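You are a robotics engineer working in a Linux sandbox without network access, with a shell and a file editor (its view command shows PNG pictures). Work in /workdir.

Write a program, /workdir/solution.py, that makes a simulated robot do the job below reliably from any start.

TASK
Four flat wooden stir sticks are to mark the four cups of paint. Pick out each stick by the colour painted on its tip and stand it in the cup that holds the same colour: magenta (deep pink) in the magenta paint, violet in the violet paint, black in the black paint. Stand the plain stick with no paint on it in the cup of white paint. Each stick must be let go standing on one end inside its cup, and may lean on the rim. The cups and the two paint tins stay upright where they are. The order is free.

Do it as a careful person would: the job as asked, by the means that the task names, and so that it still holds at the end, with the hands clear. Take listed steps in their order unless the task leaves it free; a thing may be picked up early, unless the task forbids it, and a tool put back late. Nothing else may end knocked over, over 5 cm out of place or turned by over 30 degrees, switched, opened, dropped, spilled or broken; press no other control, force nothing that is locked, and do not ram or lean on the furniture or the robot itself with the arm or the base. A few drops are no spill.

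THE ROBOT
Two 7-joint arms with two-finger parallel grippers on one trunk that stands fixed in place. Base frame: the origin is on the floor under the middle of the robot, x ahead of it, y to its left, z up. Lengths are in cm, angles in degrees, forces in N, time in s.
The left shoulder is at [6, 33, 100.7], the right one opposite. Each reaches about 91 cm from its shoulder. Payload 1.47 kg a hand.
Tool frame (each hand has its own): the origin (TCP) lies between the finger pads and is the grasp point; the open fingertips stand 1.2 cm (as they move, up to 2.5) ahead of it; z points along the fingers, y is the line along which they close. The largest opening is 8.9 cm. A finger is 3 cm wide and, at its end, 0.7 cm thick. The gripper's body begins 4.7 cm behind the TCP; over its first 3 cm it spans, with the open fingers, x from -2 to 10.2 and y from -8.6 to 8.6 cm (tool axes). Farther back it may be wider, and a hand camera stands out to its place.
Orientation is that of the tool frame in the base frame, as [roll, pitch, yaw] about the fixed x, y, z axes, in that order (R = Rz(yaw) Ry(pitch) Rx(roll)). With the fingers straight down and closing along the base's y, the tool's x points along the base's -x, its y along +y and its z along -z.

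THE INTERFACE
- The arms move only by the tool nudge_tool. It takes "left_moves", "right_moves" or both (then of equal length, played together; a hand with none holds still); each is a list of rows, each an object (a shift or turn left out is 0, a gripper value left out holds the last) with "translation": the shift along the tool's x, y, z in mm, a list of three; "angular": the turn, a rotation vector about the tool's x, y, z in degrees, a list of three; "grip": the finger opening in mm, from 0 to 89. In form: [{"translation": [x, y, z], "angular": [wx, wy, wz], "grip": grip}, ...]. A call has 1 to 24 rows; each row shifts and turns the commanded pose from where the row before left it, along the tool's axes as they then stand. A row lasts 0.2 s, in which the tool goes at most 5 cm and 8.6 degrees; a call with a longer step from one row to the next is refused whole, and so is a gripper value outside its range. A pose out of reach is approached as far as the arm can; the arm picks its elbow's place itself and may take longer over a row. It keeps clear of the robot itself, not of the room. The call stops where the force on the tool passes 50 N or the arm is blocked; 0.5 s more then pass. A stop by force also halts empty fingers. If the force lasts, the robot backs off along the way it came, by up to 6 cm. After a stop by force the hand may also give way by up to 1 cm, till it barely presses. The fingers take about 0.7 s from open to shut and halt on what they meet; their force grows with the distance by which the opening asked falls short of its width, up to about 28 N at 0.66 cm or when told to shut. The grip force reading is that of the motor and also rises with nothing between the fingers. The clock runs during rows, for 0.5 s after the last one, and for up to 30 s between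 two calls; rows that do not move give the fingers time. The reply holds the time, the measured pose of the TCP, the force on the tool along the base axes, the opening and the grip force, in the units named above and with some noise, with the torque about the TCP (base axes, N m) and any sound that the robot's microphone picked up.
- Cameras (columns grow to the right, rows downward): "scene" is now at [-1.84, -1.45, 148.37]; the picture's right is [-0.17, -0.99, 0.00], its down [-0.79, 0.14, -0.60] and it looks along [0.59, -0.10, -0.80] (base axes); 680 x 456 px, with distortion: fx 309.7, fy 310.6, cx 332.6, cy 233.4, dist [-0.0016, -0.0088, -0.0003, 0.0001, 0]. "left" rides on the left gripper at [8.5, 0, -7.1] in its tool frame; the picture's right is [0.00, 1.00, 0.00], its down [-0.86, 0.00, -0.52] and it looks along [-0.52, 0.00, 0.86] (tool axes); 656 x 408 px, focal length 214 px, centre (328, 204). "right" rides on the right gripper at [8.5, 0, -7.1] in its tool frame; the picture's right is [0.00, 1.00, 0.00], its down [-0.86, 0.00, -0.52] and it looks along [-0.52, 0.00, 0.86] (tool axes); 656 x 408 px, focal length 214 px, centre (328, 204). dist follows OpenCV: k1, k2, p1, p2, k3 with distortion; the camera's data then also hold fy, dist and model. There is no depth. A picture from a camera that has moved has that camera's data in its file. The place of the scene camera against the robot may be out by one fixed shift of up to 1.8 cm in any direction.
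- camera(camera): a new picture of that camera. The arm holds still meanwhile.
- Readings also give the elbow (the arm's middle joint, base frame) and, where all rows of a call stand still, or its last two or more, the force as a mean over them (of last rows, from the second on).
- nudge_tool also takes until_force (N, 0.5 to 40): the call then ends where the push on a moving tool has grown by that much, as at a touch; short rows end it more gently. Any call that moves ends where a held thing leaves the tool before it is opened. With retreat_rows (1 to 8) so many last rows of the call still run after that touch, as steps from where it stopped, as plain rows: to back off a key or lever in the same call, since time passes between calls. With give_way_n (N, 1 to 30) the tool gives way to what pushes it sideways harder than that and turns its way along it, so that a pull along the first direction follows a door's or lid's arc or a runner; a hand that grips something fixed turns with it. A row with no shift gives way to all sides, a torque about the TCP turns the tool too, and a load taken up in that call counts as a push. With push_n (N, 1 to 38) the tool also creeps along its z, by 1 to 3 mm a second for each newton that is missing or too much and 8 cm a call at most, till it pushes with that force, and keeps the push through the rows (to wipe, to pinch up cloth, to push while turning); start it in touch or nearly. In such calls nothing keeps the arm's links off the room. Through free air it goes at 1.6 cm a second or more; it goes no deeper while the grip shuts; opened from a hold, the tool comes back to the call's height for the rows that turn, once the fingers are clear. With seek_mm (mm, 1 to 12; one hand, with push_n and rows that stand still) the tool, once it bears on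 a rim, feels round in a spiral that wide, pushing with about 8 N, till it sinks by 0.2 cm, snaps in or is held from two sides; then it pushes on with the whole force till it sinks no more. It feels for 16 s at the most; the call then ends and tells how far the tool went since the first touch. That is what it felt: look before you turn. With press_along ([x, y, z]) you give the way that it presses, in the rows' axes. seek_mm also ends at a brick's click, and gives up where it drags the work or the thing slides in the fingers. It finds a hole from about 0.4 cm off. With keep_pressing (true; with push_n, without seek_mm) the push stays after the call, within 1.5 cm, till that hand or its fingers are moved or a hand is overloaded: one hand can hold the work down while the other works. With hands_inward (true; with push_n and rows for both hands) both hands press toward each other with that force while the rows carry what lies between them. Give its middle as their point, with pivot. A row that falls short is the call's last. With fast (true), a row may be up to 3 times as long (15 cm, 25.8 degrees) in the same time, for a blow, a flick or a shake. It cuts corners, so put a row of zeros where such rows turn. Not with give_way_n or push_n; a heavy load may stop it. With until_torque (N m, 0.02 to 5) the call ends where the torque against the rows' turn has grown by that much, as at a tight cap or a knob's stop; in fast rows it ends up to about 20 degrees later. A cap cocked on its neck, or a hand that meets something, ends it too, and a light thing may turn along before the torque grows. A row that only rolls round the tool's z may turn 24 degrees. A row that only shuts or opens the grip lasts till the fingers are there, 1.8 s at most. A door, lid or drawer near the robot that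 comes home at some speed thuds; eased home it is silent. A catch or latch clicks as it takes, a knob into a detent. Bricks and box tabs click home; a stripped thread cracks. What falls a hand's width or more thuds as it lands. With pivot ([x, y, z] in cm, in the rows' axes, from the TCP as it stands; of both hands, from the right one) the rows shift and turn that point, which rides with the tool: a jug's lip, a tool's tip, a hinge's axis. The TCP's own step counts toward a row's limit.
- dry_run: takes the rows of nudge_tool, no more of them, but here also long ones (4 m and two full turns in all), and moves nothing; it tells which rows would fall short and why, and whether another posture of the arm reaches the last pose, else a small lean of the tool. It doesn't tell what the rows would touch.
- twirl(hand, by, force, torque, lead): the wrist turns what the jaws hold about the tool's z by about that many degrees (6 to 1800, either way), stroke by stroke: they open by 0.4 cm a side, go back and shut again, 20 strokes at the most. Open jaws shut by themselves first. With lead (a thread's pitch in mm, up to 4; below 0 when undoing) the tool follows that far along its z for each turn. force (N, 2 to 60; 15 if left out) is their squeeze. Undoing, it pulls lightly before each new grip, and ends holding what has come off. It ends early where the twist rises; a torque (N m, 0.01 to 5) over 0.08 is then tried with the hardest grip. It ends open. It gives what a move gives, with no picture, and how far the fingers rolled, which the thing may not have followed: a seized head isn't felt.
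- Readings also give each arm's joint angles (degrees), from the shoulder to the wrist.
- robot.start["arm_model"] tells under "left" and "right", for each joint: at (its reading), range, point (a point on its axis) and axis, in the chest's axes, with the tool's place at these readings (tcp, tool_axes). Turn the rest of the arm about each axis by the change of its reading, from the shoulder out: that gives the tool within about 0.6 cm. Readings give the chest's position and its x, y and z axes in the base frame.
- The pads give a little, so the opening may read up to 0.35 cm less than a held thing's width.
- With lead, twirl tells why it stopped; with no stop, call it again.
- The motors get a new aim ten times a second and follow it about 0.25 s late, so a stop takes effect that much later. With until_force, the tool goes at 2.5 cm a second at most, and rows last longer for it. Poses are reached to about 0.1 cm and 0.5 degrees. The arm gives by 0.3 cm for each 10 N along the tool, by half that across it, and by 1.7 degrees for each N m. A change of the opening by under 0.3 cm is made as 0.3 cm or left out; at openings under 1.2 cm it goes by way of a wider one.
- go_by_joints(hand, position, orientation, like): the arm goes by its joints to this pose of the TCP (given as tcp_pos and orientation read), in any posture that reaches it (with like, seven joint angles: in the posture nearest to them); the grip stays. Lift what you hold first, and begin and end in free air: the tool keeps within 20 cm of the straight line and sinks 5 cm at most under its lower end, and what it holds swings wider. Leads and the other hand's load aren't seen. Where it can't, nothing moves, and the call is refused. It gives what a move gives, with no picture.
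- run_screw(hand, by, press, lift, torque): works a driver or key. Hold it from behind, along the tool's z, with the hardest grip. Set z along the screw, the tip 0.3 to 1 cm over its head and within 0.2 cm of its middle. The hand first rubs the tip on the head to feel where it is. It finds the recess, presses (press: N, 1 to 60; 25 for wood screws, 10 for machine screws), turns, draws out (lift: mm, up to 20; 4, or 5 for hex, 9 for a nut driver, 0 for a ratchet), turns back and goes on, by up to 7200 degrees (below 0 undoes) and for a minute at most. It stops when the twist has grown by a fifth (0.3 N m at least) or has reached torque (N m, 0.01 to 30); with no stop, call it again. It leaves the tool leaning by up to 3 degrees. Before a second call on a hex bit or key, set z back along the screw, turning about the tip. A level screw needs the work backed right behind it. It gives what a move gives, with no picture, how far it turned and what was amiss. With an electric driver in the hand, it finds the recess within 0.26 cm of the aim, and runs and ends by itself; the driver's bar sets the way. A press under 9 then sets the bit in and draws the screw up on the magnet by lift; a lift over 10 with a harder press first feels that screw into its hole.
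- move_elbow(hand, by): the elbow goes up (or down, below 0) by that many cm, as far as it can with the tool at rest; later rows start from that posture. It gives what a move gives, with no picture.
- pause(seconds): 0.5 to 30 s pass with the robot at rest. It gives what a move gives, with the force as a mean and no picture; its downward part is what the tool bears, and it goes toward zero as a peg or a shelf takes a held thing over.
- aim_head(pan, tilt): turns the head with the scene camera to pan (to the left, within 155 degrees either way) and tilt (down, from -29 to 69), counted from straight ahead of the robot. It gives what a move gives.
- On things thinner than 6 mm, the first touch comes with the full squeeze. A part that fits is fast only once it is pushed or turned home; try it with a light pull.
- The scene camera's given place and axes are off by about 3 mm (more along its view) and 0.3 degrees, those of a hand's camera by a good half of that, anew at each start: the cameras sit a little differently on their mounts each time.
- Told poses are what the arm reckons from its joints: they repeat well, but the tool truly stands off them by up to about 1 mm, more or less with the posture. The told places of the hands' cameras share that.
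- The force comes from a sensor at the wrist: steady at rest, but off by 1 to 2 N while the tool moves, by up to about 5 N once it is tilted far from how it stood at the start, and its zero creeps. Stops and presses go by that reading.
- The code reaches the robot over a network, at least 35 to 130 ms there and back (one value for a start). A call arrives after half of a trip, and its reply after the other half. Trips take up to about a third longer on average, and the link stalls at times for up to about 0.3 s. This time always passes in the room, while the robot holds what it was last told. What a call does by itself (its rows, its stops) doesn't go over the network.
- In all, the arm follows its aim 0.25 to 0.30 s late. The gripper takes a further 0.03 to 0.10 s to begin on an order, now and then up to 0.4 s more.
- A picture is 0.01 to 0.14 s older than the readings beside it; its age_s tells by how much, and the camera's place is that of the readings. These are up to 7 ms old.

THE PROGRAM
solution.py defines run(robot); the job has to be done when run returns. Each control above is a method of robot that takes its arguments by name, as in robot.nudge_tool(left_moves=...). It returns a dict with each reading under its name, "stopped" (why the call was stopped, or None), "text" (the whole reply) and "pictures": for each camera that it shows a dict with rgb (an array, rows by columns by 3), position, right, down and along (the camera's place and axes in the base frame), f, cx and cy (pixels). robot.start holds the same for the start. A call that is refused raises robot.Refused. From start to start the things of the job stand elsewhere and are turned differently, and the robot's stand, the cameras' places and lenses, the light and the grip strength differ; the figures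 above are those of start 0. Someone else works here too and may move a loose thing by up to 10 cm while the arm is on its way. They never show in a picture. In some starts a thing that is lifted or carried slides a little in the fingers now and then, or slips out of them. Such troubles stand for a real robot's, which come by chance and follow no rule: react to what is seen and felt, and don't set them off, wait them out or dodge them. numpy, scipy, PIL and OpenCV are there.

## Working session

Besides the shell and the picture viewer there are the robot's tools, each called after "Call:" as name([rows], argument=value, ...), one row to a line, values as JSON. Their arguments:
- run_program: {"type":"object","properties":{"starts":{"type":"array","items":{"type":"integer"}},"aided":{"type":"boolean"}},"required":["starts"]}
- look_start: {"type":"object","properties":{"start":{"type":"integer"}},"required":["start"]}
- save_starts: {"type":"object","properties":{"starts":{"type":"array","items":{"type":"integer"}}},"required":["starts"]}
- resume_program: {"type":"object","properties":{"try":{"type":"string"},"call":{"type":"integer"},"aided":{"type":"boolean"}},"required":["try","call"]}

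Start 0 reads:
t: 0.0
left_tcp_pos: [37.24, 12.03, 114.55]
left_orientation: [180.0, 0.0, -180.0]
left_contact_force: [0.0, 0.0, 0.0]
left_torque: [0.0, 0.0, 0.0]
left_width: 8.88
left_grasp_force: 0.0
left_joint angles: [51.9, -18.3, -14.1, 105.4, -4.4, 92.4, -141.7]
left_elbow: [4.3, 37.22, 130.12]
right_tcp_pos: [34.32, -18.82, 115.0]
right_orientation: [180.0, 0.0, 180.0]
right_contact_force: [0.0, 0.0, 0.0]
right_torque: [0.0, 0.0, 0.0]
right_width: 8.88
right_grasp_force: 0.1
right_joint angles: [65.8, -33.1, -25.3, 112.9, -13.6, 97.4, -137.6]
right_elbow: [3.1, -44.87, 127.79]
chest position: [-0.01, -0.01, 100.7]
chest axes: [[1.0, 0.0, 0.0], [0.0, 1.0, 0.0], [0.0, 0.0, 1.0]]
head pan, tilt: [-9.8, 53.1]
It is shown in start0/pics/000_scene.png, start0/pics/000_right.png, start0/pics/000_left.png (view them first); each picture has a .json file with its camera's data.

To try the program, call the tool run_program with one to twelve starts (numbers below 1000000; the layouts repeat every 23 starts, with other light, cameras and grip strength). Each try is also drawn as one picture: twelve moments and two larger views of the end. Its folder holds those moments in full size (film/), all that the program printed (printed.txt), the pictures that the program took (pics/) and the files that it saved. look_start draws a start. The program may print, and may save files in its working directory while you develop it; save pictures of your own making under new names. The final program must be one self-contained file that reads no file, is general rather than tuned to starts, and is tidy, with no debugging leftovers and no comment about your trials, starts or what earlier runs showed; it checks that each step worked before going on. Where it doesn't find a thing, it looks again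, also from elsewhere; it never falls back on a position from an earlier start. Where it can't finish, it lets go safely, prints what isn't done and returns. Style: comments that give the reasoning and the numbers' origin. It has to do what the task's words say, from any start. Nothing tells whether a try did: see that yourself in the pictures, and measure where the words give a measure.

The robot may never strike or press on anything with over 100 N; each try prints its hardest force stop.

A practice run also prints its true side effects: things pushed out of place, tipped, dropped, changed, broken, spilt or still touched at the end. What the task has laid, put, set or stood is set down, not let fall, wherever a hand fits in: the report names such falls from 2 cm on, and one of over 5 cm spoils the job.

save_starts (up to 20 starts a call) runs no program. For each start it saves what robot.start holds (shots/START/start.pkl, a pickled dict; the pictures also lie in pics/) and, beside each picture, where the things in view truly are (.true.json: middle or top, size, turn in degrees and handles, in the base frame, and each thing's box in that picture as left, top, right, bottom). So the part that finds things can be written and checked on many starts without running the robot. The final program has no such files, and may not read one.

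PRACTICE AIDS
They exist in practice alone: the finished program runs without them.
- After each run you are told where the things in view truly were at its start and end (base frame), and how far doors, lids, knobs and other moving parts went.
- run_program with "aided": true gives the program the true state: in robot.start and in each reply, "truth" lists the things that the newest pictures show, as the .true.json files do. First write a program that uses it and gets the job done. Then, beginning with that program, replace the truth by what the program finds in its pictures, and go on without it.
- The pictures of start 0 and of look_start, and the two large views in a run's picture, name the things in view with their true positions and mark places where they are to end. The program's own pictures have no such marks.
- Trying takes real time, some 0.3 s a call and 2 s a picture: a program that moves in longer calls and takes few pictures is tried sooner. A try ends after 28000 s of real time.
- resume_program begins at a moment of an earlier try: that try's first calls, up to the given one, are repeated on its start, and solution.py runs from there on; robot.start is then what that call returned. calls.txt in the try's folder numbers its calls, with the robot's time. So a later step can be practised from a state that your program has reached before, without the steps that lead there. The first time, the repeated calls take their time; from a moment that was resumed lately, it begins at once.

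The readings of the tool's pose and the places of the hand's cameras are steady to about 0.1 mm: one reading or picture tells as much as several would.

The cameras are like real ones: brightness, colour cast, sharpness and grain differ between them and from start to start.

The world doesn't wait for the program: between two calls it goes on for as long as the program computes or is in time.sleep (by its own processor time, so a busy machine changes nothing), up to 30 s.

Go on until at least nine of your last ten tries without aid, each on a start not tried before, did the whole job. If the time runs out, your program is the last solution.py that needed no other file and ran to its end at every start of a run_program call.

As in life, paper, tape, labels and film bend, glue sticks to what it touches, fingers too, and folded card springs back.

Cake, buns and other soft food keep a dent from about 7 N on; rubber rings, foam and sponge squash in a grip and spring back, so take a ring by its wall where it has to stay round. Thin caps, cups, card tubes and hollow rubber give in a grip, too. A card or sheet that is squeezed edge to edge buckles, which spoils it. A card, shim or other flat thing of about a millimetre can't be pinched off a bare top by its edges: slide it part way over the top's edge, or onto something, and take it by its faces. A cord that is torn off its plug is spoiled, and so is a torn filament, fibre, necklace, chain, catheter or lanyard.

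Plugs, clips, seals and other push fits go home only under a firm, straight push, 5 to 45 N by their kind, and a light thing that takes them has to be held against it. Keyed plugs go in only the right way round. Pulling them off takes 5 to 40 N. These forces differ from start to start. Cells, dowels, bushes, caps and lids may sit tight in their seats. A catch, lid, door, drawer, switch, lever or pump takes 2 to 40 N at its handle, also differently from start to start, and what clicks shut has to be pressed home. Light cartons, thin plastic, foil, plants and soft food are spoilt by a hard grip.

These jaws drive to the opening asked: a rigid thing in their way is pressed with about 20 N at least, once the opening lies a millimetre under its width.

```bash
cd /workdir; ls -laR . | head -50; cat start0/pics/*.json; nproc; python3 -c "import cv2,scipy,numpy;print(cv2.__version__,scipy.__version__,numpy.__version__)"
```

```text
.:
total 16
drwxr-xr-x  4 agent agent 4096 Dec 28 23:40 .
drwxr-xr-x 22 root  root  4096 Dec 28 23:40 ..
drwxr-xr-x  2 agent agent 4096 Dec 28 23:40 pics
drwxr-xr-x  3 agent agent 4096 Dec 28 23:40 start0

./pics:
total 8
drwxr-xr-x 2 agent agent 4096 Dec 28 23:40 .
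drwxr-xr-x 4 agent agent 4096 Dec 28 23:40 ..

./start0:
total 12
drwxr-xr-x 3 agent agent 4096 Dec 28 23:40 .
drwxr-xr-x 4 agent agent 4096 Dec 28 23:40 ..
drwxr-xr-x 2 agent agent 4096 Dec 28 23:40 pics

./start0/pics:
total 1172
drwxr-xr-x 2 agent agent   4096 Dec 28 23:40 .
drwxr-xr-x 3 agent agent   4096 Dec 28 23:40 ..
-rw-r--r-- 1 agent agent    191 Jan  1  1970 000_left.json
-rw-r--r-- 1 agent agent 342404 Jan  1  1970 000_left.png
-rw-r--r-- 1 agent agent    191 Jan  1  1970 000_right.json
-rw-r--r-- 1 agent agent 368204 Jan  1  1970 000_right.png
-rw-r--r-- 1 agent agent    277 Jan  1  1970 000_scene.json
-rw-r--r-- 1 agent agent 465030 Jan  1  1970 000_scene.png
{"position": [28.8, 12.04, 121.62], "right": [-0.0012, 1.0, 0.0003], "down": [0.8561, 0.001, 0.5169], "along": [0.5169, 0.0009, -0.8561], "f": 213.6, "cx": 328.0, "cy": 204.0, "age_s": 0.044}{"position": [25.78, -18.86, 122.11], "right": [-0.001, 1.0, -0.0006], "down": [0.8561, 0.0012, 0.5168], "along": [0.5168, 0.0, -0.8561], "f": 213.6, "cx": 328.0, "cy": 204.0, "age_s": 0.018}{"position": [-1.84, -1.45, 148.37], "right": [-0.1706, -0.9853, 0.0], "down": [-0.7878, 0.1364, -0.6007], "along": [0.5919, -0.1025, -0.7995], "f": 309.7, "cx": 332.6, "cy": 233.4, "fy": 310.6, "dist": [-0.0016, -0.0088, -0.0003, 0.0001, 0], "model": "radial", "age_s": 0.022}2
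4.12.0 1.16.1 2.3.5
```

View /workdir/start0/pics/000_scene.png

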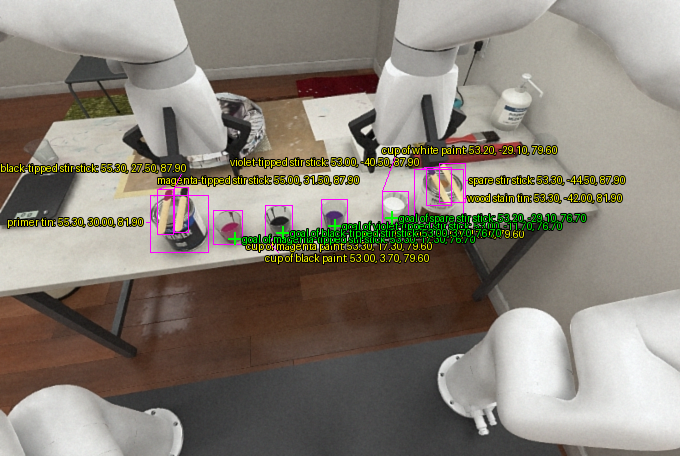

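View /workdir/start0/pics/000_right.png

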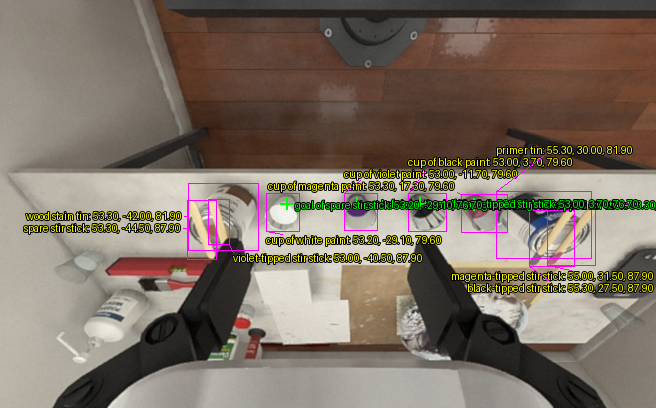

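View /workdir/start0/pics/000_left.png

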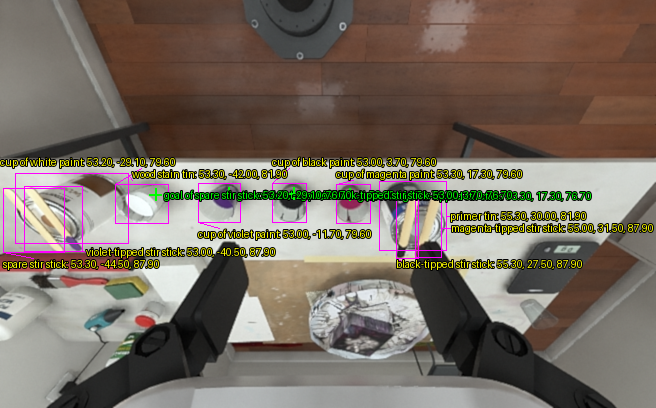

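Call:
save_starts(starts=[0,1,2,3,4,5,6,7,8,9,10,11])

```text
shots/0: start.pkl, pics/000_scene.true.json, pics/000_right.true.json, pics/000_left.true.json
shots/1: start.pkl, pics/000_scene.true.json, pics/000_right.true.json, pics/000_left.true.json
shots/2: start.pkl, pics/000_scene.true.json, pics/000_right.true.json, pics/000_left.true.json
shots/3: start.pkl, pics/000_scene.true.json, pics/000_right.true.json, pics/000_left.true.json
shots/4: start.pkl, pics/000_scene.true.json, pics/000_right.true.json, pics/000_left.true.json
shots/5: start.pkl, pics/000_scene.true.json, pics/000_right.true.json, pics/000_left.true.json
shots/6: start.pkl, pics/000_scene.true.json, pics/000_right.true.json, pics/000_left.true.json
shots/7: start.pkl, pics/000_scene.true.json, pics/000_right.true.json, pics/000_left.true.json
shots/8: start.pkl, pics/000_scene.true.json, pics/000_right.true.json, pics/000_left.true.json
shots/9: start.pkl, pics/000_scene.true.json, pics/000_right.true.json, pics/000_left.true.json
shots/10: start.pkl, pics/000_scene.true.json, pics/000_right.true.json, pics/000_left.true.json
shots/11: start.pkl, pics/000_scene.true.json, pics/000_right.true.json, pics/000_left.true.json
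```

Call:
look_start(start=1)

```text
t: 0.0
left_tcp_pos: [44.21, 13.67, 105.68]
left_orientation: [-180.0, 0.0, -180.0]
left_contact_force: [0.0, 0.0, 0.0]
left_torque: [0.0, 0.0, 0.0]
left_width: 8.88
left_grasp_force: 0.0
left_joint angles: [62.2, -11.9, -31.8, 112.8, -6.4, 77.4, -147.7]
left_elbow: [7.69, 35.79, 130.29]
right_tcp_pos: [41.37, -20.77, 105.9]
right_orientation: [-180.0, 0.0, 179.9]
right_contact_force: [0.0, 0.0, 0.0]
right_torque: [0.0, 0.0, 0.0]
right_width: 8.88
right_grasp_force: 0.0
right_joint angles: [79.7, -32.9, -46.2, 121.0, -23.3, 83.7, -138.8]
right_elbow: [7.39, -46.31, 127.29]
chest position: [-0.01, -0.01, 100.7]
chest axes: [[1.0, -0.0002, 0.0], [0.0002, 1.0, 0.0], [0.0, 0.0, 1.0]]
head pan, tilt: [9.8, 55.0]
pictures: runs/002_start1/pics/000_scene.png, runs/002_start1/pics/000_right.png, runs/002_start1/pics/000_left.png
```

```bash
cd /workdir; cat shots/0/pics/000_scene.true.json; echo; ls shots/0/pics; python3 -c "
import pickle
d=pickle.load(open('shots/0/start.pkl','rb'))
for k,v in d.items():
    if k=='pictures':
        for c,p in v.items(): print(c,{a:(b if a!='rgb' else b.shape) for a,b in p.items()})
    else: print(k,repr(v))
"
```

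```text
{"time_s": 0.0, "things": [{"name": "magenta-tipped stir stick", "centre": [55.0, 31.5, 87.9], "size": [15.0, 1.8, 0.2], "yaw": 0.0, "tilt": 0, "foot_top_z": [87.8, 88.0], "box": [157, 189, 173, 234]}, {"name": "cup of magenta paint", "centre": [53.3, 17.3, 79.6], "size": [7.3, 7.1, 7.1], "yaw": 77.0, "tilt": 0, "foot_top_z": [76.0, 83.1], "box": [213, 210, 242, 244]}, {"name": "violet-tipped stir stick", "centre": [53.0, -40.5, 87.9], "size": [15.0, 1.8, 0.2], "yaw": 0.0, "tilt": 0, "foot_top_z": [87.8, 88.0], "box": [426, 167, 451, 205]}, {"name": "cup of violet paint", "centre": [53.0, -11.7, 79.6], "size": [7.3, 7.1, 7.1], "yaw": -134.0, "tilt": 0, "foot_top_z": [76.0, 83.1], "box": [321, 199, 347, 231]}, {"name": "black-tipped stir stick", "centre": [55.3, 27.5, 87.9], "size": [15.0, 1.8, 0.2], "yaw": 0.0, "tilt": 0, "foot_top_z": [87.8, 88.0], "box": [174, 187, 188, 232]}, {"name": "cup of black paint", "centre": [53.0, 3.7, 79.6], "size": [7.3, 7.1, 7.1], "yaw": 136.0, "tilt": 0, "foot_top_z": [76.0, 83.1], "box": [265, 205, 292, 238]}, {"name": "spare stir stick", "centre": [53.3, -44.5, 87.9], "size": [15.0, 1.8, 0.2], "yaw": 0.0, "tilt": 0, "foot_top_z": [87.8, 88.0], "box": [439, 163, 465, 202]}, {"name": "cup of white paint", "centre": [53.2, -29.1, 79.6], "size": [7.3, 7.1, 7.1], "yaw": 58.0, "tilt": 0, "foot_top_z": [76.0, 83.1], "box": [382, 191, 408, 223]}, {"name": "primer tin", "centre": [55.3, 30.0, 81.9], "size": [10.8, 10.8, 11.8], "yaw": -90.0, "tilt": 0, "foot_top_z": [76.0, 87.8], "box": [150, 195, 208, 252]}, {"name": "wood stain tin", "centre": [53.3, -42.0, 81.9], "size": [10.8, 10.8, 11.8], "yaw": -90.0, "tilt": 0, "foot_top_z": [76.0, 87.8], "box": [414, 169, 463, 225]}]}
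000_left.json
000_left.png
000_left.true.json
000_right.json
000_right.png
000_right.true.json
000_scene.json
000_scene.png
000_scene.true.json
stopped None
text 't: 0.0\nleft_tcp_pos: [37.24, 12.03, 114.55]\nleft_orientation: [180.0, 0.0, -180.0]\nleft_contact_force: [0.0, 0.0, 0.0]\nleft_torque: [0.0, 0.0, 0.0]\nleft_width: 8.88\nleft_grasp_force: 0.0\nleft_joint angles: [51.9, -18.3, -14.1, 105.4, -4.4, 92.4, -141.7]\nleft_elbow: [4.3, 37.22, 130.12]\nright_tcp_pos: [34.32, -18.82, 115.0]\nright_orientation: [180.0, 0.0, 180.0]\nright_contact_force: [0.0, 0.0, 0.0]\nright_torque: [0.0, 0.0, 0.0]\nright_width: 8.88\nright_grasp_force: 0.1\nright_joint angles: [65.8, -33.1, -25.3, 112.9, -13.6, 97.4, -137.6]\nright_elbow: [3.1, -44.87, 127.79]\nchest position: [-0.01, -0.01, 100.7]\nchest axes: [[1.0, 0.0, 0.0], [0.0, 1.0, 0.0], [0.0, 0.0, 1.0]]\nhead pan, tilt: [-9.8, 53.1]'
t 0.0
left_tcp_pos [37.24, 12.03, 114.55]
left_orientation [180.0, 0.0, -180.0]
left_contact_force [0.0, 0.0, 0.0]
left_torque [0.0, 0.0, 0.0]
left_width 8.88
left_grasp_force 0.0
left_joint angles [51.9, -18.3, -14.1, 105.4, -4.4, 92.4, -141.7]
left_elbow [4.3, 37.22, 130.12]
right_tcp_pos [34.32, -18.82, 115.0]
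right_orientation [180.0, 0.0, 180.0]
right_contact_force [0.0, 0.0, 0.0]
right_torque [0.0, 0.0, 0.0]
right_width 8.88
right_grasp_force 0.1
right_joint angles [65.8, -33.1, -25.3, 112.9, -13.6, 97.4, -137.6]
right_elbow [3.1, -44.87, 127.79]
chest position [-0.01, -0.01, 100.7]
chest axes [[1.0, 0.0, 0.0], [0.0, 1.0, 0.0], [0.0, 0.0, 1.0]]
head pan, tilt [-9.8, 53.1]
scene {'position': array([ -1.84,  -1.45, 148.37]), 'right': array([-0.1706, -0.9853,  0.    ]), 'down': array([-0.7878,  0.1364, -0.6007]), 'along': array([ 0.5919, -0.1025, -0.7995]), 'f': 309.7, 'cx': 332.6, 'cy': 233.4, 'fy': 310.6, 'dist': array([-0.0016, -0.0088, -0.0003,  0.0001,  0.    ]), 'model': 'radial', 'age_s': 0.022, 'rgb': (456, 680, 3)}
right {'position': array([ 25.78, -18.86, 122.11]), 'right': array([-1.e-03,  1.e+00, -6.e-04]), 'down': array([0.8561, 0.0012, 0.5168]), 'along': array([ 0.5168,  0.    , -0.8561]), 'f': 213.6, 'cx': 328.0, 'cy': 204.0, 'age_s': 0.018, 'rgb': (408, 656, 3)}
left {'position': array([ 28.8 ,  12.04, 121.62]), 'right': array([-1.2e-03,  1.0e+00,  3.0e-04]), 'down': array([0.8561, 0.001 , 0.5169]), 'along': array([ 0.5169,  0.0009, -0.8561]), 'f': 213.6, 'cx': 328.0, 'cy': 204.0, 'age_s': 0.044, 'rgb': (408, 656, 3)}
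arm_model {'left': {'at': [51.86, -18.32, -14.12, 105.43, -4.42, 92.39, -141.74], 'range': [[-175.0, 175.0], [-116.0, 118.0], [-175.0, 175.0], [-3.0, 181.0], [-175.0, 175.0], [-95.0, 178.0], [-175.0, 175.0]], 'point': [[6.0, 33.0, 0.0], [6.0, 33.0, 0.0], [0.31, 40.24, 27.81], [4.3, 37.23, 29.42], [31.3, 16.71, 38.55], [31.3, 16.71, 38.55], [37.26, 12.01, 28.85]], 'axis': [[0.0, 0.0, -1.0], [0.7865, 0.6176, 0.0], [0.1941, -0.2472, -0.9493], [0.6197, 0.7811, -0.0767], [-0.7847, 0.6185, -0.0412], [0.6191, 0.7853, 0.0003], [0.0001, -0.0005, 1.0]], 'slides': [False, False, False, False, False, False, False], 'tcp': [37.26, 12.02, 13.87], 'tool_axes': [[-1.0, -0.0002, 0.0001], [-0.0002, 1.0, 0.0005], [-0.0001, 0.0005, -1.0]]}, 'right': {'at': [65.81, -33.07, -25.3, 112.93, -13.62, 97.36, -137.57], 'range': [[-175.0, 175.0], [-116.0, 118.0], [-175.0, 175.0], [-3.0, 181.0], [-175.0, 175.0], [-95.0, 178.0], [-175.0, 175.0]], 'point': [[6.0, -33.0, 0.0], [6.0, -33.0, 0.0], [-0.55, -47.59, 24.55], [3.12, -44.88, 27.14], [28.71, -23.95, 38.99], [28.71, -23.95, 38.99], [34.32, -18.83, 29.29]], 'axis': [[0.0, 0.0, 1.0], [-0.9122, 0.4098, 0.0], [-0.2236, -0.4978, 0.838], [-0.678, 0.6971, 0.2332], [0.732, 0.6692, 0.1278], [-0.6747, 0.7381, -0.0004], [0.0001, -0.0005, -1.0]], 'slides': [False, False, False, False, False, False, False], 'tcp': [34.32, -18.83, 14.31], 'tool_axes': [[-1.0, 0.0, -0.0001], [0.0, 1.0, -0.0005], [0.0001, -0.0005, -1.0]]}}
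```

```bash
cd /workdir; python3 -c "
import json,glob
for s in range(12):
    print('---',s)
    seen={}
    for c in ['scene','left','right']:
        d=json.load(open(f'shots/{s}/pics/000_{c}.true.json'))
        L=d if isinstance(d,list) else d.get('things',d)
        for t in L:
            seen[t['name']]=t
    for n,t in seen.items():
        print(n,{k:v for k,v in t.items() if k not in('name','box')})
" | head -150
```

```text
--- 0
magenta-tipped stir stick {'centre': [55.0, 31.5, 87.9], 'size': [15.0, 1.8, 0.2], 'yaw': 0.0, 'tilt': 0, 'foot_top_z': [87.8, 88.0]}
cup of magenta paint {'centre': [53.3, 17.3, 79.6], 'size': [7.3, 7.1, 7.1], 'yaw': 77.0, 'tilt': 0, 'foot_top_z': [76.0, 83.1]}
violet-tipped stir stick {'centre': [53.0, -40.5, 87.9], 'size': [15.0, 1.8, 0.2], 'yaw': 0.0, 'tilt': 0, 'foot_top_z': [87.8, 88.0]}
cup of violet paint {'centre': [53.0, -11.7, 79.6], 'size': [7.3, 7.1, 7.1], 'yaw': -134.0, 'tilt': 0, 'foot_top_z': [76.0, 83.1]}
black-tipped stir stick {'centre': [55.3, 27.5, 87.9], 'size': [15.0, 1.8, 0.2], 'yaw': 0.0, 'tilt': 0, 'foot_top_z': [87.8, 88.0]}
cup of black paint {'centre': [53.0, 3.7, 79.6], 'size': [7.3, 7.1, 7.1], 'yaw': 136.0, 'tilt': 0, 'foot_top_z': [76.0, 83.1]}
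spare stir stick {'centre': [53.3, -44.5, 87.9], 'size': [15.0, 1.8, 0.2], 'yaw': 0.0, 'tilt': 0, 'foot_top_z': [87.8, 88.0]}
cup of white paint {'centre': [53.2, -29.1, 79.6], 'size': [7.3, 7.1, 7.1], 'yaw': 58.0, 'tilt': 0, 'foot_top_z': [76.0, 83.1]}
primer tin {'centre': [55.3, 30.0, 81.9], 'size': [10.8, 10.8, 11.8], 'yaw': -90.0, 'tilt': 0, 'foot_top_z': [76.0, 87.8]}
wood stain tin {'centre': [53.3, -42.0, 81.9], 'size': [10.8, 10.8, 11.8], 'yaw': -90.0, 'tilt': 0, 'foot_top_z': [76.0, 87.8]}
--- 1
magenta-tipped stir stick {'centre': [56.7, 35.0, 87.9], 'size': [15.0, 1.8, 0.2], 'yaw': 0.0, 'tilt': 0, 'foot_top_z': [87.8, 88.0]}
cup of magenta paint {'centre': [46.5, 16.9, 79.6], 'size': [7.3, 7.1, 7.1], 'yaw': -41.0, 'tilt': 0, 'foot_top_z': [76.0, 83.1]}
violet-tipped stir stick {'centre': [54.7, -37.0, 87.9], 'size': [15.0, 1.8, 0.2], 'yaw': 0.0, 'tilt': 0, 'foot_top_z': [87.8, 88.0]}
cup of violet paint {'centre': [45.8, -13.2, 79.6], 'size': [7.3, 7.1, 7.1], 'yaw': 55.0, 'tilt': 0, 'foot_top_z': [76.0, 83.1]}
black-tipped stir stick {'centre': [57.0, 31.0, 87.9], 'size': [15.0, 1.8, 0.2], 'yaw': 0.0, 'tilt': 0, 'foot_top_z': [87.8, 88.0]}
cup of black paint {'centre': [48.8, 2.0, 79.6], 'size': [7.3, 7.1, 7.1], 'yaw': 167.0, 'tilt': 0, 'foot_top_z': [76.0, 83.1]}
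spare stir stick {'centre': [55.0, -41.0, 87.9], 'size': [15.0, 1.8, 0.2], 'yaw': 0.0, 'tilt': 0, 'foot_top_z': [87.8, 88.0]}
cup of white paint {'centre': [53.9, -25.6, 79.6], 'size': [7.3, 7.1, 7.1], 'yaw': -148.0, 'tilt': 0, 'foot_top_z': [76.0, 83.1]}
wood stain tin {'centre': [55.0, -38.5, 81.9], 'size': [10.8, 10.8, 11.8], 'yaw': -90.0, 'tilt': 0, 'foot_top_z': [76.0, 87.8]}
primer tin {'centre': [57.0, 33.5, 81.9], 'size': [10.8, 10.8, 11.8], 'yaw': -90.0, 'tilt': 0, 'foot_top_z': [76.0, 87.8]}
new canvas {'centre': [76.5, -22.0, 78.0], 'size': [15.5, 15.5, 4.0], 'yaw': -87.0, 'tilt': 0, 'foot_top_z': [76.0, 80.0]}
--- 2
magenta-tipped stir stick {'centre': [51.6, 41.5, 87.9], 'size': [15.0, 1.8, 0.2], 'yaw': 0.0, 'tilt': 0, 'foot_top_z': [87.8, 88.0]}
cup of magenta paint {'centre': [49.4, 27.6, 79.6], 'size': [7.3, 7.1, 7.1], 'yaw': 109.0, 'tilt': 0, 'foot_top_z': [76.0, 83.1]}
violet-tipped stir stick {'centre': [49.6, -30.5, 87.9], 'size': [15.0, 1.8, 0.2], 'yaw': 0.0, 'tilt': 0, 'foot_top_z': [87.8, 88.0]}
cup of violet paint {'centre': [49.6, -7.3, 79.6], 'size': [7.3, 7.1, 7.1], 'yaw': 29.0, 'tilt': 0, 'foot_top_z': [76.0, 83.1]}
black-tipped stir stick {'centre': [51.9, 37.5, 87.9], 'size': [15.0, 1.8, 0.2], 'yaw': 0.0, 'tilt': 0, 'foot_top_z': [87.8, 88.0]}
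cup of black paint {'centre': [46.4, 6.4, 79.6], 'size': [7.3, 7.1, 7.1], 'yaw': -12.0, 'tilt': 0, 'foot_top_z': [76.0, 83.1]}
spare stir stick {'centre': [49.9, -34.5, 87.9], 'size': [15.0, 1.8, 0.2], 'yaw': 0.0, 'tilt': 0, 'foot_top_z': [87.8, 88.0]}
cup of white paint {'centre': [44.5, -18.6, 79.6], 'size': [7.3, 7.1, 7.1], 'yaw': -36.0, 'tilt': 0, 'foot_top_z': [76.0, 83.1]}
wood stain tin {'centre': [49.9, -32.0, 81.9], 'size': [10.8, 10.8, 11.8], 'yaw': -90.0, 'tilt': 0, 'foot_top_z': [76.0, 87.8]}
primer tin {'centre': [51.9, 40.0, 81.9], 'size': [10.8, 10.8, 11.8], 'yaw': -90.0, 'tilt': 0, 'foot_top_z': [76.0, 87.8]}
--- 3
magenta-tipped stir stick {'centre': [66.3, 36.5, 87.9], 'size': [15.0, 1.8, 0.2], 'yaw': 0.0, 'tilt': 0, 'foot_top_z': [87.8, 88.0]}
cup of magenta paint {'centre': [57.4, 12.0, 79.6], 'size': [7.3, 7.1, 7.1], 'yaw': 173.0, 'tilt': 0, 'foot_top_z': [76.0, 83.1]}
violet-tipped stir stick {'centre': [64.3, -35.5, 87.9], 'size': [15.0, 1.8, 0.2], 'yaw': 0.0, 'tilt': 0, 'foot_top_z': [87.8, 88.0]}
cup of violet paint {'centre': [53.2, -8.6, 79.6], 'size': [7.3, 7.1, 7.1], 'yaw': -52.0, 'tilt': 0, 'foot_top_z': [76.0, 83.1]}
black-tipped stir stick {'centre': [66.6, 32.5, 87.9], 'size': [15.0, 1.8, 0.2], 'yaw': 0.0, 'tilt': 0, 'foot_top_z': [87.8, 88.0]}
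cup of black paint {'centre': [55.4, 2.9, 79.6], 'size': [7.3, 7.1, 7.1], 'yaw': -90.0, 'tilt': 0, 'foot_top_z': [76.0, 83.1]}
spare stir stick {'centre': [64.6, -39.5, 87.9], 'size': [15.0, 1.8, 0.2], 'yaw': 0.0, 'tilt': 0, 'foot_top_z': [87.8, 88.0]}
cup of white paint {'centre': [59.7, -25.9, 79.6], 'size': [7.3, 7.1, 7.1], 'yaw': 78.0, 'tilt': 0, 'foot_top_z': [76.0, 83.1]}
--- 4
magenta-tipped stir stick {'centre': [56.7, 24.7, 87.9], 'size': [15.0, 1.8, 0.2], 'yaw': 0.0, 'tilt': 0, 'foot_top_z': [87.8, 88.0]}
cup of magenta paint {'centre': [46.0, 7.0, 79.6], 'size': [7.3, 7.1, 7.1], 'yaw': 112.0, 'tilt': 0, 'foot_top_z': [76.0, 83.1]}
violet-tipped stir stick {'centre': [54.7, -47.3, 87.9], 'size': [15.0, 1.8, 0.2], 'yaw': 0.0, 'tilt': 0, 'foot_top_z': [87.8, 88.0]}
cup of violet paint {'centre': [45.2, -17.3, 79.6], 'size': [7.3, 7.1, 7.1], 'yaw': -15.0, 'tilt': 0, 'foot_top_z': [76.0, 83.1]}
black-tipped stir stick {'centre': [57.0, 20.7, 87.9], 'size': [15.0, 1.8, 0.2], 'yaw': 0.0, 'tilt': 0, 'foot_top_z': [87.8, 88.0]}
cup of black paint {'centre': [50.0, -6.1, 79.6], 'size': [7.3, 7.1, 7.1], 'yaw': -171.0, 'tilt': 0, 'foot_top_z': [76.0, 83.1]}
spare stir stick {'centre': [55.0, -51.3, 87.9], 'size': [15.0, 1.8, 0.2], 'yaw': 0.0, 'tilt': 0, 'foot_top_z': [87.8, 88.0]}
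cup of white paint {'centre': [48.2, -30.4, 79.6], 'size': [7.3, 7.1, 7.1], 'yaw': 23.0, 'tilt': 0, 'foot_top_z': [76.0, 83.1]}
primer tin {'centre': [57.0, 23.2, 81.9], 'size': [10.8, 10.8, 11.8], 'yaw': -90.0, 'tilt': 0, 'foot_top_z': [76.0, 87.8]}
--- 5
magenta-tipped stir stick {'centre': [51.7, 17.7, 87.9], 'size': [15.0, 1.8, 0.2], 'yaw': 0.0, 'tilt': 0, 'foot_top_z': [87.8, 88.0]}
cup of magenta paint {'centre': [47.0, 1.2, 79.6], 'size': [7.3, 7.1, 7.1], 'yaw': -90.0, 'tilt': 0, 'foot_top_z': [76.0, 83.1]}
violet-tipped stir stick {'centre': [49.7, -54.3, 87.9], 'size': [15.0, 1.8, 0.2], 'yaw': 0.0, 'tilt': 0, 'foot_top_z': [87.8, 88.0]}
cup of violet paint {'centre': [43.4, -23.9, 79.6], 'size': [7.3, 7.1, 7.1], 'yaw': -95.0, 'tilt': 0, 'foot_top_z': [76.0, 83.1]}
black-tipped stir stick {'centre': [52.0, 13.7, 87.9], 'size': [15.0, 1.8, 0.2], 'yaw': 0.0, 'tilt': 0, 'foot_top_z': [87.8, 88.0]}
cup of black paint {'centre': [41.4, -8.3, 79.6], 'size': [7.3, 7.1, 7.1], 'yaw': 6.0, 'tilt': 0, 'foot_top_z': [76.0, 83.1]}
spare stir stick {'centre': [50.0, -58.3, 87.9], 'size': [15.0, 1.8, 0.2], 'yaw': 0.0, 'tilt': 0, 'foot_top_z': [87.8, 88.0]}
cup of white paint {'centre': [44.2, -39.6, 79.6], 'size': [7.3, 7.1, 7.1], 'yaw': -25.0, 'tilt': 0, 'foot_top_z': [76.0, 83.1]}
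primer tin {'centre': [52.0, 16.2, 81.9], 'size': [10.8, 10.8, 11.8], 'yaw': -90.0, 'tilt': 0, 'foot_top_z': [76.0, 87.8]}
wood stain tin {'centre': [50.0, -55.8, 81.9], 'size': [10.8, 10.8, 11.8], 'yaw': -90.0, 'tilt': 0, 'foot_top_z': [76.0, 87.8]}
--- 6
magenta-tipped stir stick {'centre': [56.7, 25.1, 87.9], 'size': [15.0, 1.8, 0.2], 'yaw': 0.0, 'tilt': 0, 'foot_top_z': [87.8, 88.0]}
cup of magenta paint {'centre': [52.4, 6.0, 79.6], 'size': [7.3, 7.1, 7.1], 'yaw': 11.0, 'tilt': 0, 'foot_top_z': [76.0, 83.1]}
violet-tipped stir stick {'centre': [54.7, -46.9, 87.9], 'size': [15.0, 1.8, 0.2], 'yaw': 0.0, 'tilt': 0, 'foot_top_z': [87.8, 88.0]}
cup of violet paint {'centre': [50.4, -18.1, 79.6], 'size': [7.3, 7.1, 7.1], 'yaw': -158.0, 'tilt': 0, 'foot_top_z': [76.0, 83.1]}
black-tipped stir stick {'centre': [57.0, 21.1, 87.9], 'size': [15.0, 1.8, 0.2], 'yaw': 0.0, 'tilt': 0, 'foot_top_z': [87.8, 88.0]}
cup of black paint {'centre': [48.2, -8.0, 79.6], 'size': [7.3, 7.1, 7.1], 'yaw': 3.0, 'tilt': 0, 'foot_top_z': [76.0, 83.1]}
spare stir stick {'centre': [55.0, -50.9, 87.9], 'size': [15.0, 1.8, 0.2], 'yaw': 0.0, 'tilt': 0, 'foot_top_z': [87.8, 88.0]}
cup of white paint {'centre': [51.1, -28.9, 79.6], 'size': [7.3, 7.1, 7.1], 'yaw': -97.0, 'tilt': 0, 'foot_top_z': [76.0, 83.1]}
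primer tin {'centre': [57.0, 23.6, 81.9], 'size': [10.8, 10.8, 11.8], 'yaw': -90.0, 'tilt': 0, 'foot_top_z': [76.0, 87.8]}
wood stain tin {'centre': [55.0, -48.4, 81.9], 'size': [10.8, 10.8, 11.8], 'yaw': -90.0, 'tilt': 0, 'foot_top_z': [76.0, 87.8]}
--- 7
magenta-tipped stir stick {'centre': [51.7, 23.4, 87.9], 'size': [15.0, 1.8, 0.2], 'yaw': 0.0, 'tilt': 0, 'foot_top_z': [87.8, 88.0]}
cup of magenta paint {'centre': [41.0, 8.5, 79.6], 'size': [7.3, 7.1, 7.1], 'yaw': -64.0, 'tilt': 0, 'foot_top_z': [76.0, 83.1]}
violet-tipped stir stick {'centre': [49.7, -48.6, 87.9], 'size': [15.0, 1.8, 0.2], 'yaw': 0.0, 'tilt': 0, 'foot_top_z': [87.8, 88.0]}
cup of violet paint {'centre': [46.3, -25.3, 79.6], 'size': [7.3, 7.1, 7.1], 'yaw': -177.0, 'tilt': 0, 'foot_top_z': [76.0, 83.1]}
black-tipped stir stick {'centre': [52.0, 19.4, 87.9], 'size': [15.0, 1.8, 0.2], 'yaw': 0.0, 'tilt': 0, 'foot_top_z': [87.8, 88.0]}
cup of black paint {'centre': [44.5, -5.2, 79.6], 'size': [7.3, 7.1, 7.1], 'yaw': 66.0, 'tilt': 0, 'foot_top_z': [76.0, 83.1]}
spare stir stick {'centre': [50.0, -52.6, 87.9], 'size': [15.0, 1.8, 0.2], 'yaw': 0.0, 'tilt': 0, 'foot_top_z': [87.8, 88.0]}
cup of white paint {'centre': [49.9, -35.7, 79.6], 'size': [7.3, 7.1, 7.1], 'yaw': -98.0, 'tilt': 0, 'foot_top_z': [76.0, 83.1]}
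primer tin {'centre': [52.0, 21.9, 81.9], 'size': [10.8, 10.8, 11.8], 'yaw': -90.0, 'tilt': 0, 'foot_top_z': [76.0, 87.8]}
wood stain tin {'centre': [50.0, -50.1, 81.9], 'size': [10.8, 10.8, 11.8], 'yaw': -90.0, 'tilt': 0, 'foot_top_z': [76.0, 87.8]}
--- 8
magenta-tipped stir stick {'centre': [56.7, 26.9, 87.9], 'size': [15.0, 1.8, 0.2], 'yaw': 0.0, 'tilt': 0, 'foot_top_z': [87.8, 88.0]}
cup of magenta paint {'centre': [44.2, 13.8, 79.6], 'size': [7.3, 7.1, 7.1], 'yaw': -136.0, 'tilt': 0, 'foot_top_z': [76.0, 83.1]}
violet-tipped stir stick {'centre': [54.7, -45.1, 87.9], 'size': [15.0, 1.8, 0.2], 'yaw': 0.0, 'tilt': 0, 'foot_top_z': [87.8, 88.0]}
cup of violet paint {'centre': [45.9, -17.1, 79.6], 'size': [7.3, 7.1, 7.1], 'yaw': 109.0, 'tilt': 0, 'foot_top_z': [76.0, 83.1]}
black-tipped stir stick {'centre': [57.0, 22.9, 87.9], 'size': [15.0, 1.8, 0.2], 'yaw': 0.0, 'tilt': 0, 'foot_top_z': [87.8, 88.0]}
cup of black paint {'centre': [46.6, 0.4, 79.6], 'size': [7.3, 7.1, 7.1], 'yaw': 143.0, 'tilt': 0, 'foot_top_z': [76.0, 83.1]}
spare stir stick {'centre': [55.0, -49.1, 87.9], 'size': [15.0, 1.8, 0.2], 'yaw': 0.0, 'tilt': 0, 'foot_top_z': [87.8, 88.0]}
cup of white paint {'centre': [46.3, -34.8, 79.6], 'size': [7.3, 7.1, 7.1], 'yaw': 101.0, 'tilt': 0, 'foot_top_z': [76.0, 83.1]}
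wood stain tin {'centre': [55.0, -46.6, 81.9], 'size': [10.8, 10.8, 11.8], 'yaw': -90.0, 'tilt': 0, 'foot_top_z': [76.0, 87.8]}
--- 9
magenta-tipped stir stick {'centre': [61.7, 22.6, 87.9], 'size': [15.0, 1.8, 0.2], 'yaw': 0.0, 'tilt': 0, 'foot_top_z': [87.8, 88.0]}
cup of magenta paint {'centre': [54.6, 6.0, 79.6], 'size': [7.3, 7.1, 7.1], 'yaw': 4.0, 'tilt': 0, 'foot_top_z': [76.0, 83.1]}
violet-tipped stir stick {'centre': [59.7, -49.4, 87.9], 'size': [15.0, 1.8, 0.2], 'yaw': 0.0, 'tilt': 0, 'foot_top_z': [87.8, 88.0]}
cup of violet paint {'centre': [49.2, -21.0, 79.6], 'size': [7.3, 7.1, 7.1], 'yaw': -34.0, 'tilt': 0, 'foot_top_z': [76.0, 83.1]}
black-tipped stir stick {'centre': [62.0, 18.6, 87.9], 'size': [15.0, 1.8, 0.2], 'yaw': 0.0, 'tilt': 0, 'foot_top_z': [87.8, 88.0]}
cup of black paint {'centre': [56.7, -5.2, 79.6], 'size': [7.3, 7.1, 7.1], 'yaw': -162.0, 'tilt': 0, 'foot_top_z': [76.0, 83.1]}
spare stir stick {'centre': [60.0, -53.4, 87.9], 'size': [15.0, 1.8, 0.2], 'yaw': 0.0, 'tilt': 0, 'foot_top_z': [87.8, 88.0]}
cup of white paint {'centre': [49.8, -39.5, 79.6], 'size': [7.3, 7.1, 7.1], 'yaw': 77.0, 'tilt': 0, 'foot_top_z': [76.0, 83.1]}
wood stain tin {'centre': [60.0, -50.9, 81.9], 'size': [10.8, 10.8, 11.8], 'yaw': -90.0, 'tilt': 0, 'foot_top_z': [76.0, 87.8]}
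primer tin {'centre': [62.0, 21.1, 81.9], 'size': [10.8, 10.8, 11.8], 'yaw': -90.0, 'tilt': 0, 'foot_top_z': [76.0, 87.8]}
spirit level {'centre': [73.5, -61.0, 78.6], 'size': [40.0, 2.2, 5.2], 'yaw': -90.0, 'tilt': 0, 'foot_top_z': [76.0, 81.2]}
--- 10
magenta-tipped stir stick {'centre': [61.7, 26.4, 87.9], 'size': [15.0, 1.8, 0.2], 'yaw': 0.0, 'tilt': 0, 'foot_top_z': [87.8, 88.0]}
cup of magenta paint {'centre': [58.9, 7.2, 79.6], 'size': [7.3, 7.1, 7.1], 'yaw': 16.0, 'tilt': 0, 'foot_top_z': [76.0, 83.1]}
violet-tipped stir stick {'centre': [59.7, -45.6, 87.9], 'size': [15.0, 1.8, 0.2], 'yaw': 0.0, 'tilt': 0, 'foot_top_z': [87.8, 88.0]}
cup of violet paint {'centre': [57.4, -15.3, 79.6], 'size': [7.3, 7.1, 7.1], 'yaw': -97.0, 'tilt': 0, 'foot_top_z': [76.0, 83.1]}
black-tipped stir stick {'centre': [62.0, 22.4, 87.9], 'size': [15.0, 1.8, 0.2], 'yaw': 0.0, 'tilt': 0, 'foot_top_z': [87.8, 88.0]}
cup of black paint {'centre': [51.7, -6.3, 79.6], 'size': [7.3, 7.1, 7.1], 'yaw': -179.0, 'tilt': 0, 'foot_top_z': [76.0, 83.1]}
spare stir stick {'centre': [60.0, -49.6, 87.9], 'size': [15.0, 1.8, 0.2], 'yaw': 0.0, 'tilt': 0, 'foot_top_z': [87.8, 88.0]}
cup of white paint {'centre': [48.4, -28.3, 79.6], 'size': [7.3, 7.1, 7.1], 'yaw': -80.0, 'tilt': 0, 'foot_top_z': [76.0, 83.1]}
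wood stain tin {'centre': [60.0, -47.1, 81.9], 'size': [10.8, 10.8, 11.8], 'yaw': -90.0, 'tilt': 0, 'foot_top_z': [76.0, 87.8]}
--- 11
magenta-tipped stir stick {'centre': [56.7, 26.1, 87.9], 'size': [15.0, 1.8, 0.2], 'yaw': 0.0, 'tilt': 0, 'foot_top_z': [87.8, 88.0]}
cup of magenta paint {'centre': [46.2, 8.8, 79.6], 'size': [7.3, 7.1, 7.1], 'yaw': 41.0, 'tilt': 0, 'foot_top_z': [76.0, 83.1]}
violet-tipped stir stick {'centre': [54.7, -45.9, 87.9], 'size': [15.0, 1.8, 0.2], 'yaw': 0.0, 'tilt': 0, 'foot_top_z': [87.8, 88.0]}
cup of violet paint {'centre': [55.2, -13.8, 79.6], 'size': [7.3, 7.1, 7.1], 'yaw': 177.0, 'tilt': 0, 'foot_top_z': [76.0, 83.1]}
black-tipped stir stick {'centre': [57.0, 22.1, 87.9], 'size': [15.0, 1.8, 0.2], 'yaw': 0.0, 'tilt': 0, 'foot_top_z': [87.8, 88.0]}
cup of black paint {'centre': [50.1, -3.3, 79.6], 'size': [7.3, 7.1, 7.1], 'yaw': 43.0, 'tilt': 0, 'foot_top_z': [76.0, 83.1]}
spare stir stick {'centre': [55.0, -49.9, 87.9], 'size': [15.0, 1.8, 0.2], 'yaw': 0.0, 'tilt': 0, 'foot_top_z': [87.8, 88.0]}
cup of white paint {'centre': [46.9, -28.4, 79.6], 'size': [7.3, 7.1, 7.1], 'yaw': 100.0, 'tilt': 0, 'foot_top_z': [76.0, 83.1]}
primer tin {'centre': [57.0, 24.6, 81.9], 'size': [10.8, 10.8, 11.8], 'yaw': -90.0, 'tilt': 0, 'foot_top_z': [76.0, 87.8]}
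wood stain tin {'centre': [55.0, -47.4, 81.9], 'size': [10.8, 10.8, 11.8], 'yaw': -90.0, 'tilt': 0, 'foot_top_z': [76.0, 87.8]}
```

```bash
cd /workdir; mkdir -p dev; cat > dev/mont.py <<'E'
import sys,cv2,numpy as np
out=sys.argv[1]; cols=int(sys.argv[2]); fs=sys.argv[3:]
ims=[cv2.imread(f) for f in fs]
h=max(i.shape[0] for i in ims); w=max(i.shape[1] for i in ims)
rows=(len(ims)+cols-1)//cols
M=np.zeros((rows*h,cols*w,3),np.uint8)
for k,i in enumerate(ims):
    i=i.copy()
    cv2.putText(i,'/'.join(fs[k].split('/')[-3:]),(4,14),0,0.45,(0,255,255),1)
    M[k//cols*h:k//cols*h+i.shape[0],k%cols*w:k%cols*w+i.shape[1]]=i
cv2.imwrite(out,M)
E
python3 dev/mont.py dev/m1.png 3 $(for s in 0 1 2 3; do echo shots/$s/pics/000_scene.png shots/$s/pics/000_left.png shots/$s/pics/000_right.png; done)
python3 dev/mont.py dev/m2.png 3 $(for s in 4 5 6 7 8 9 10 11 ; do echo shots/$s/pics/000_scene.png; done)
```

```text
(no output)
```

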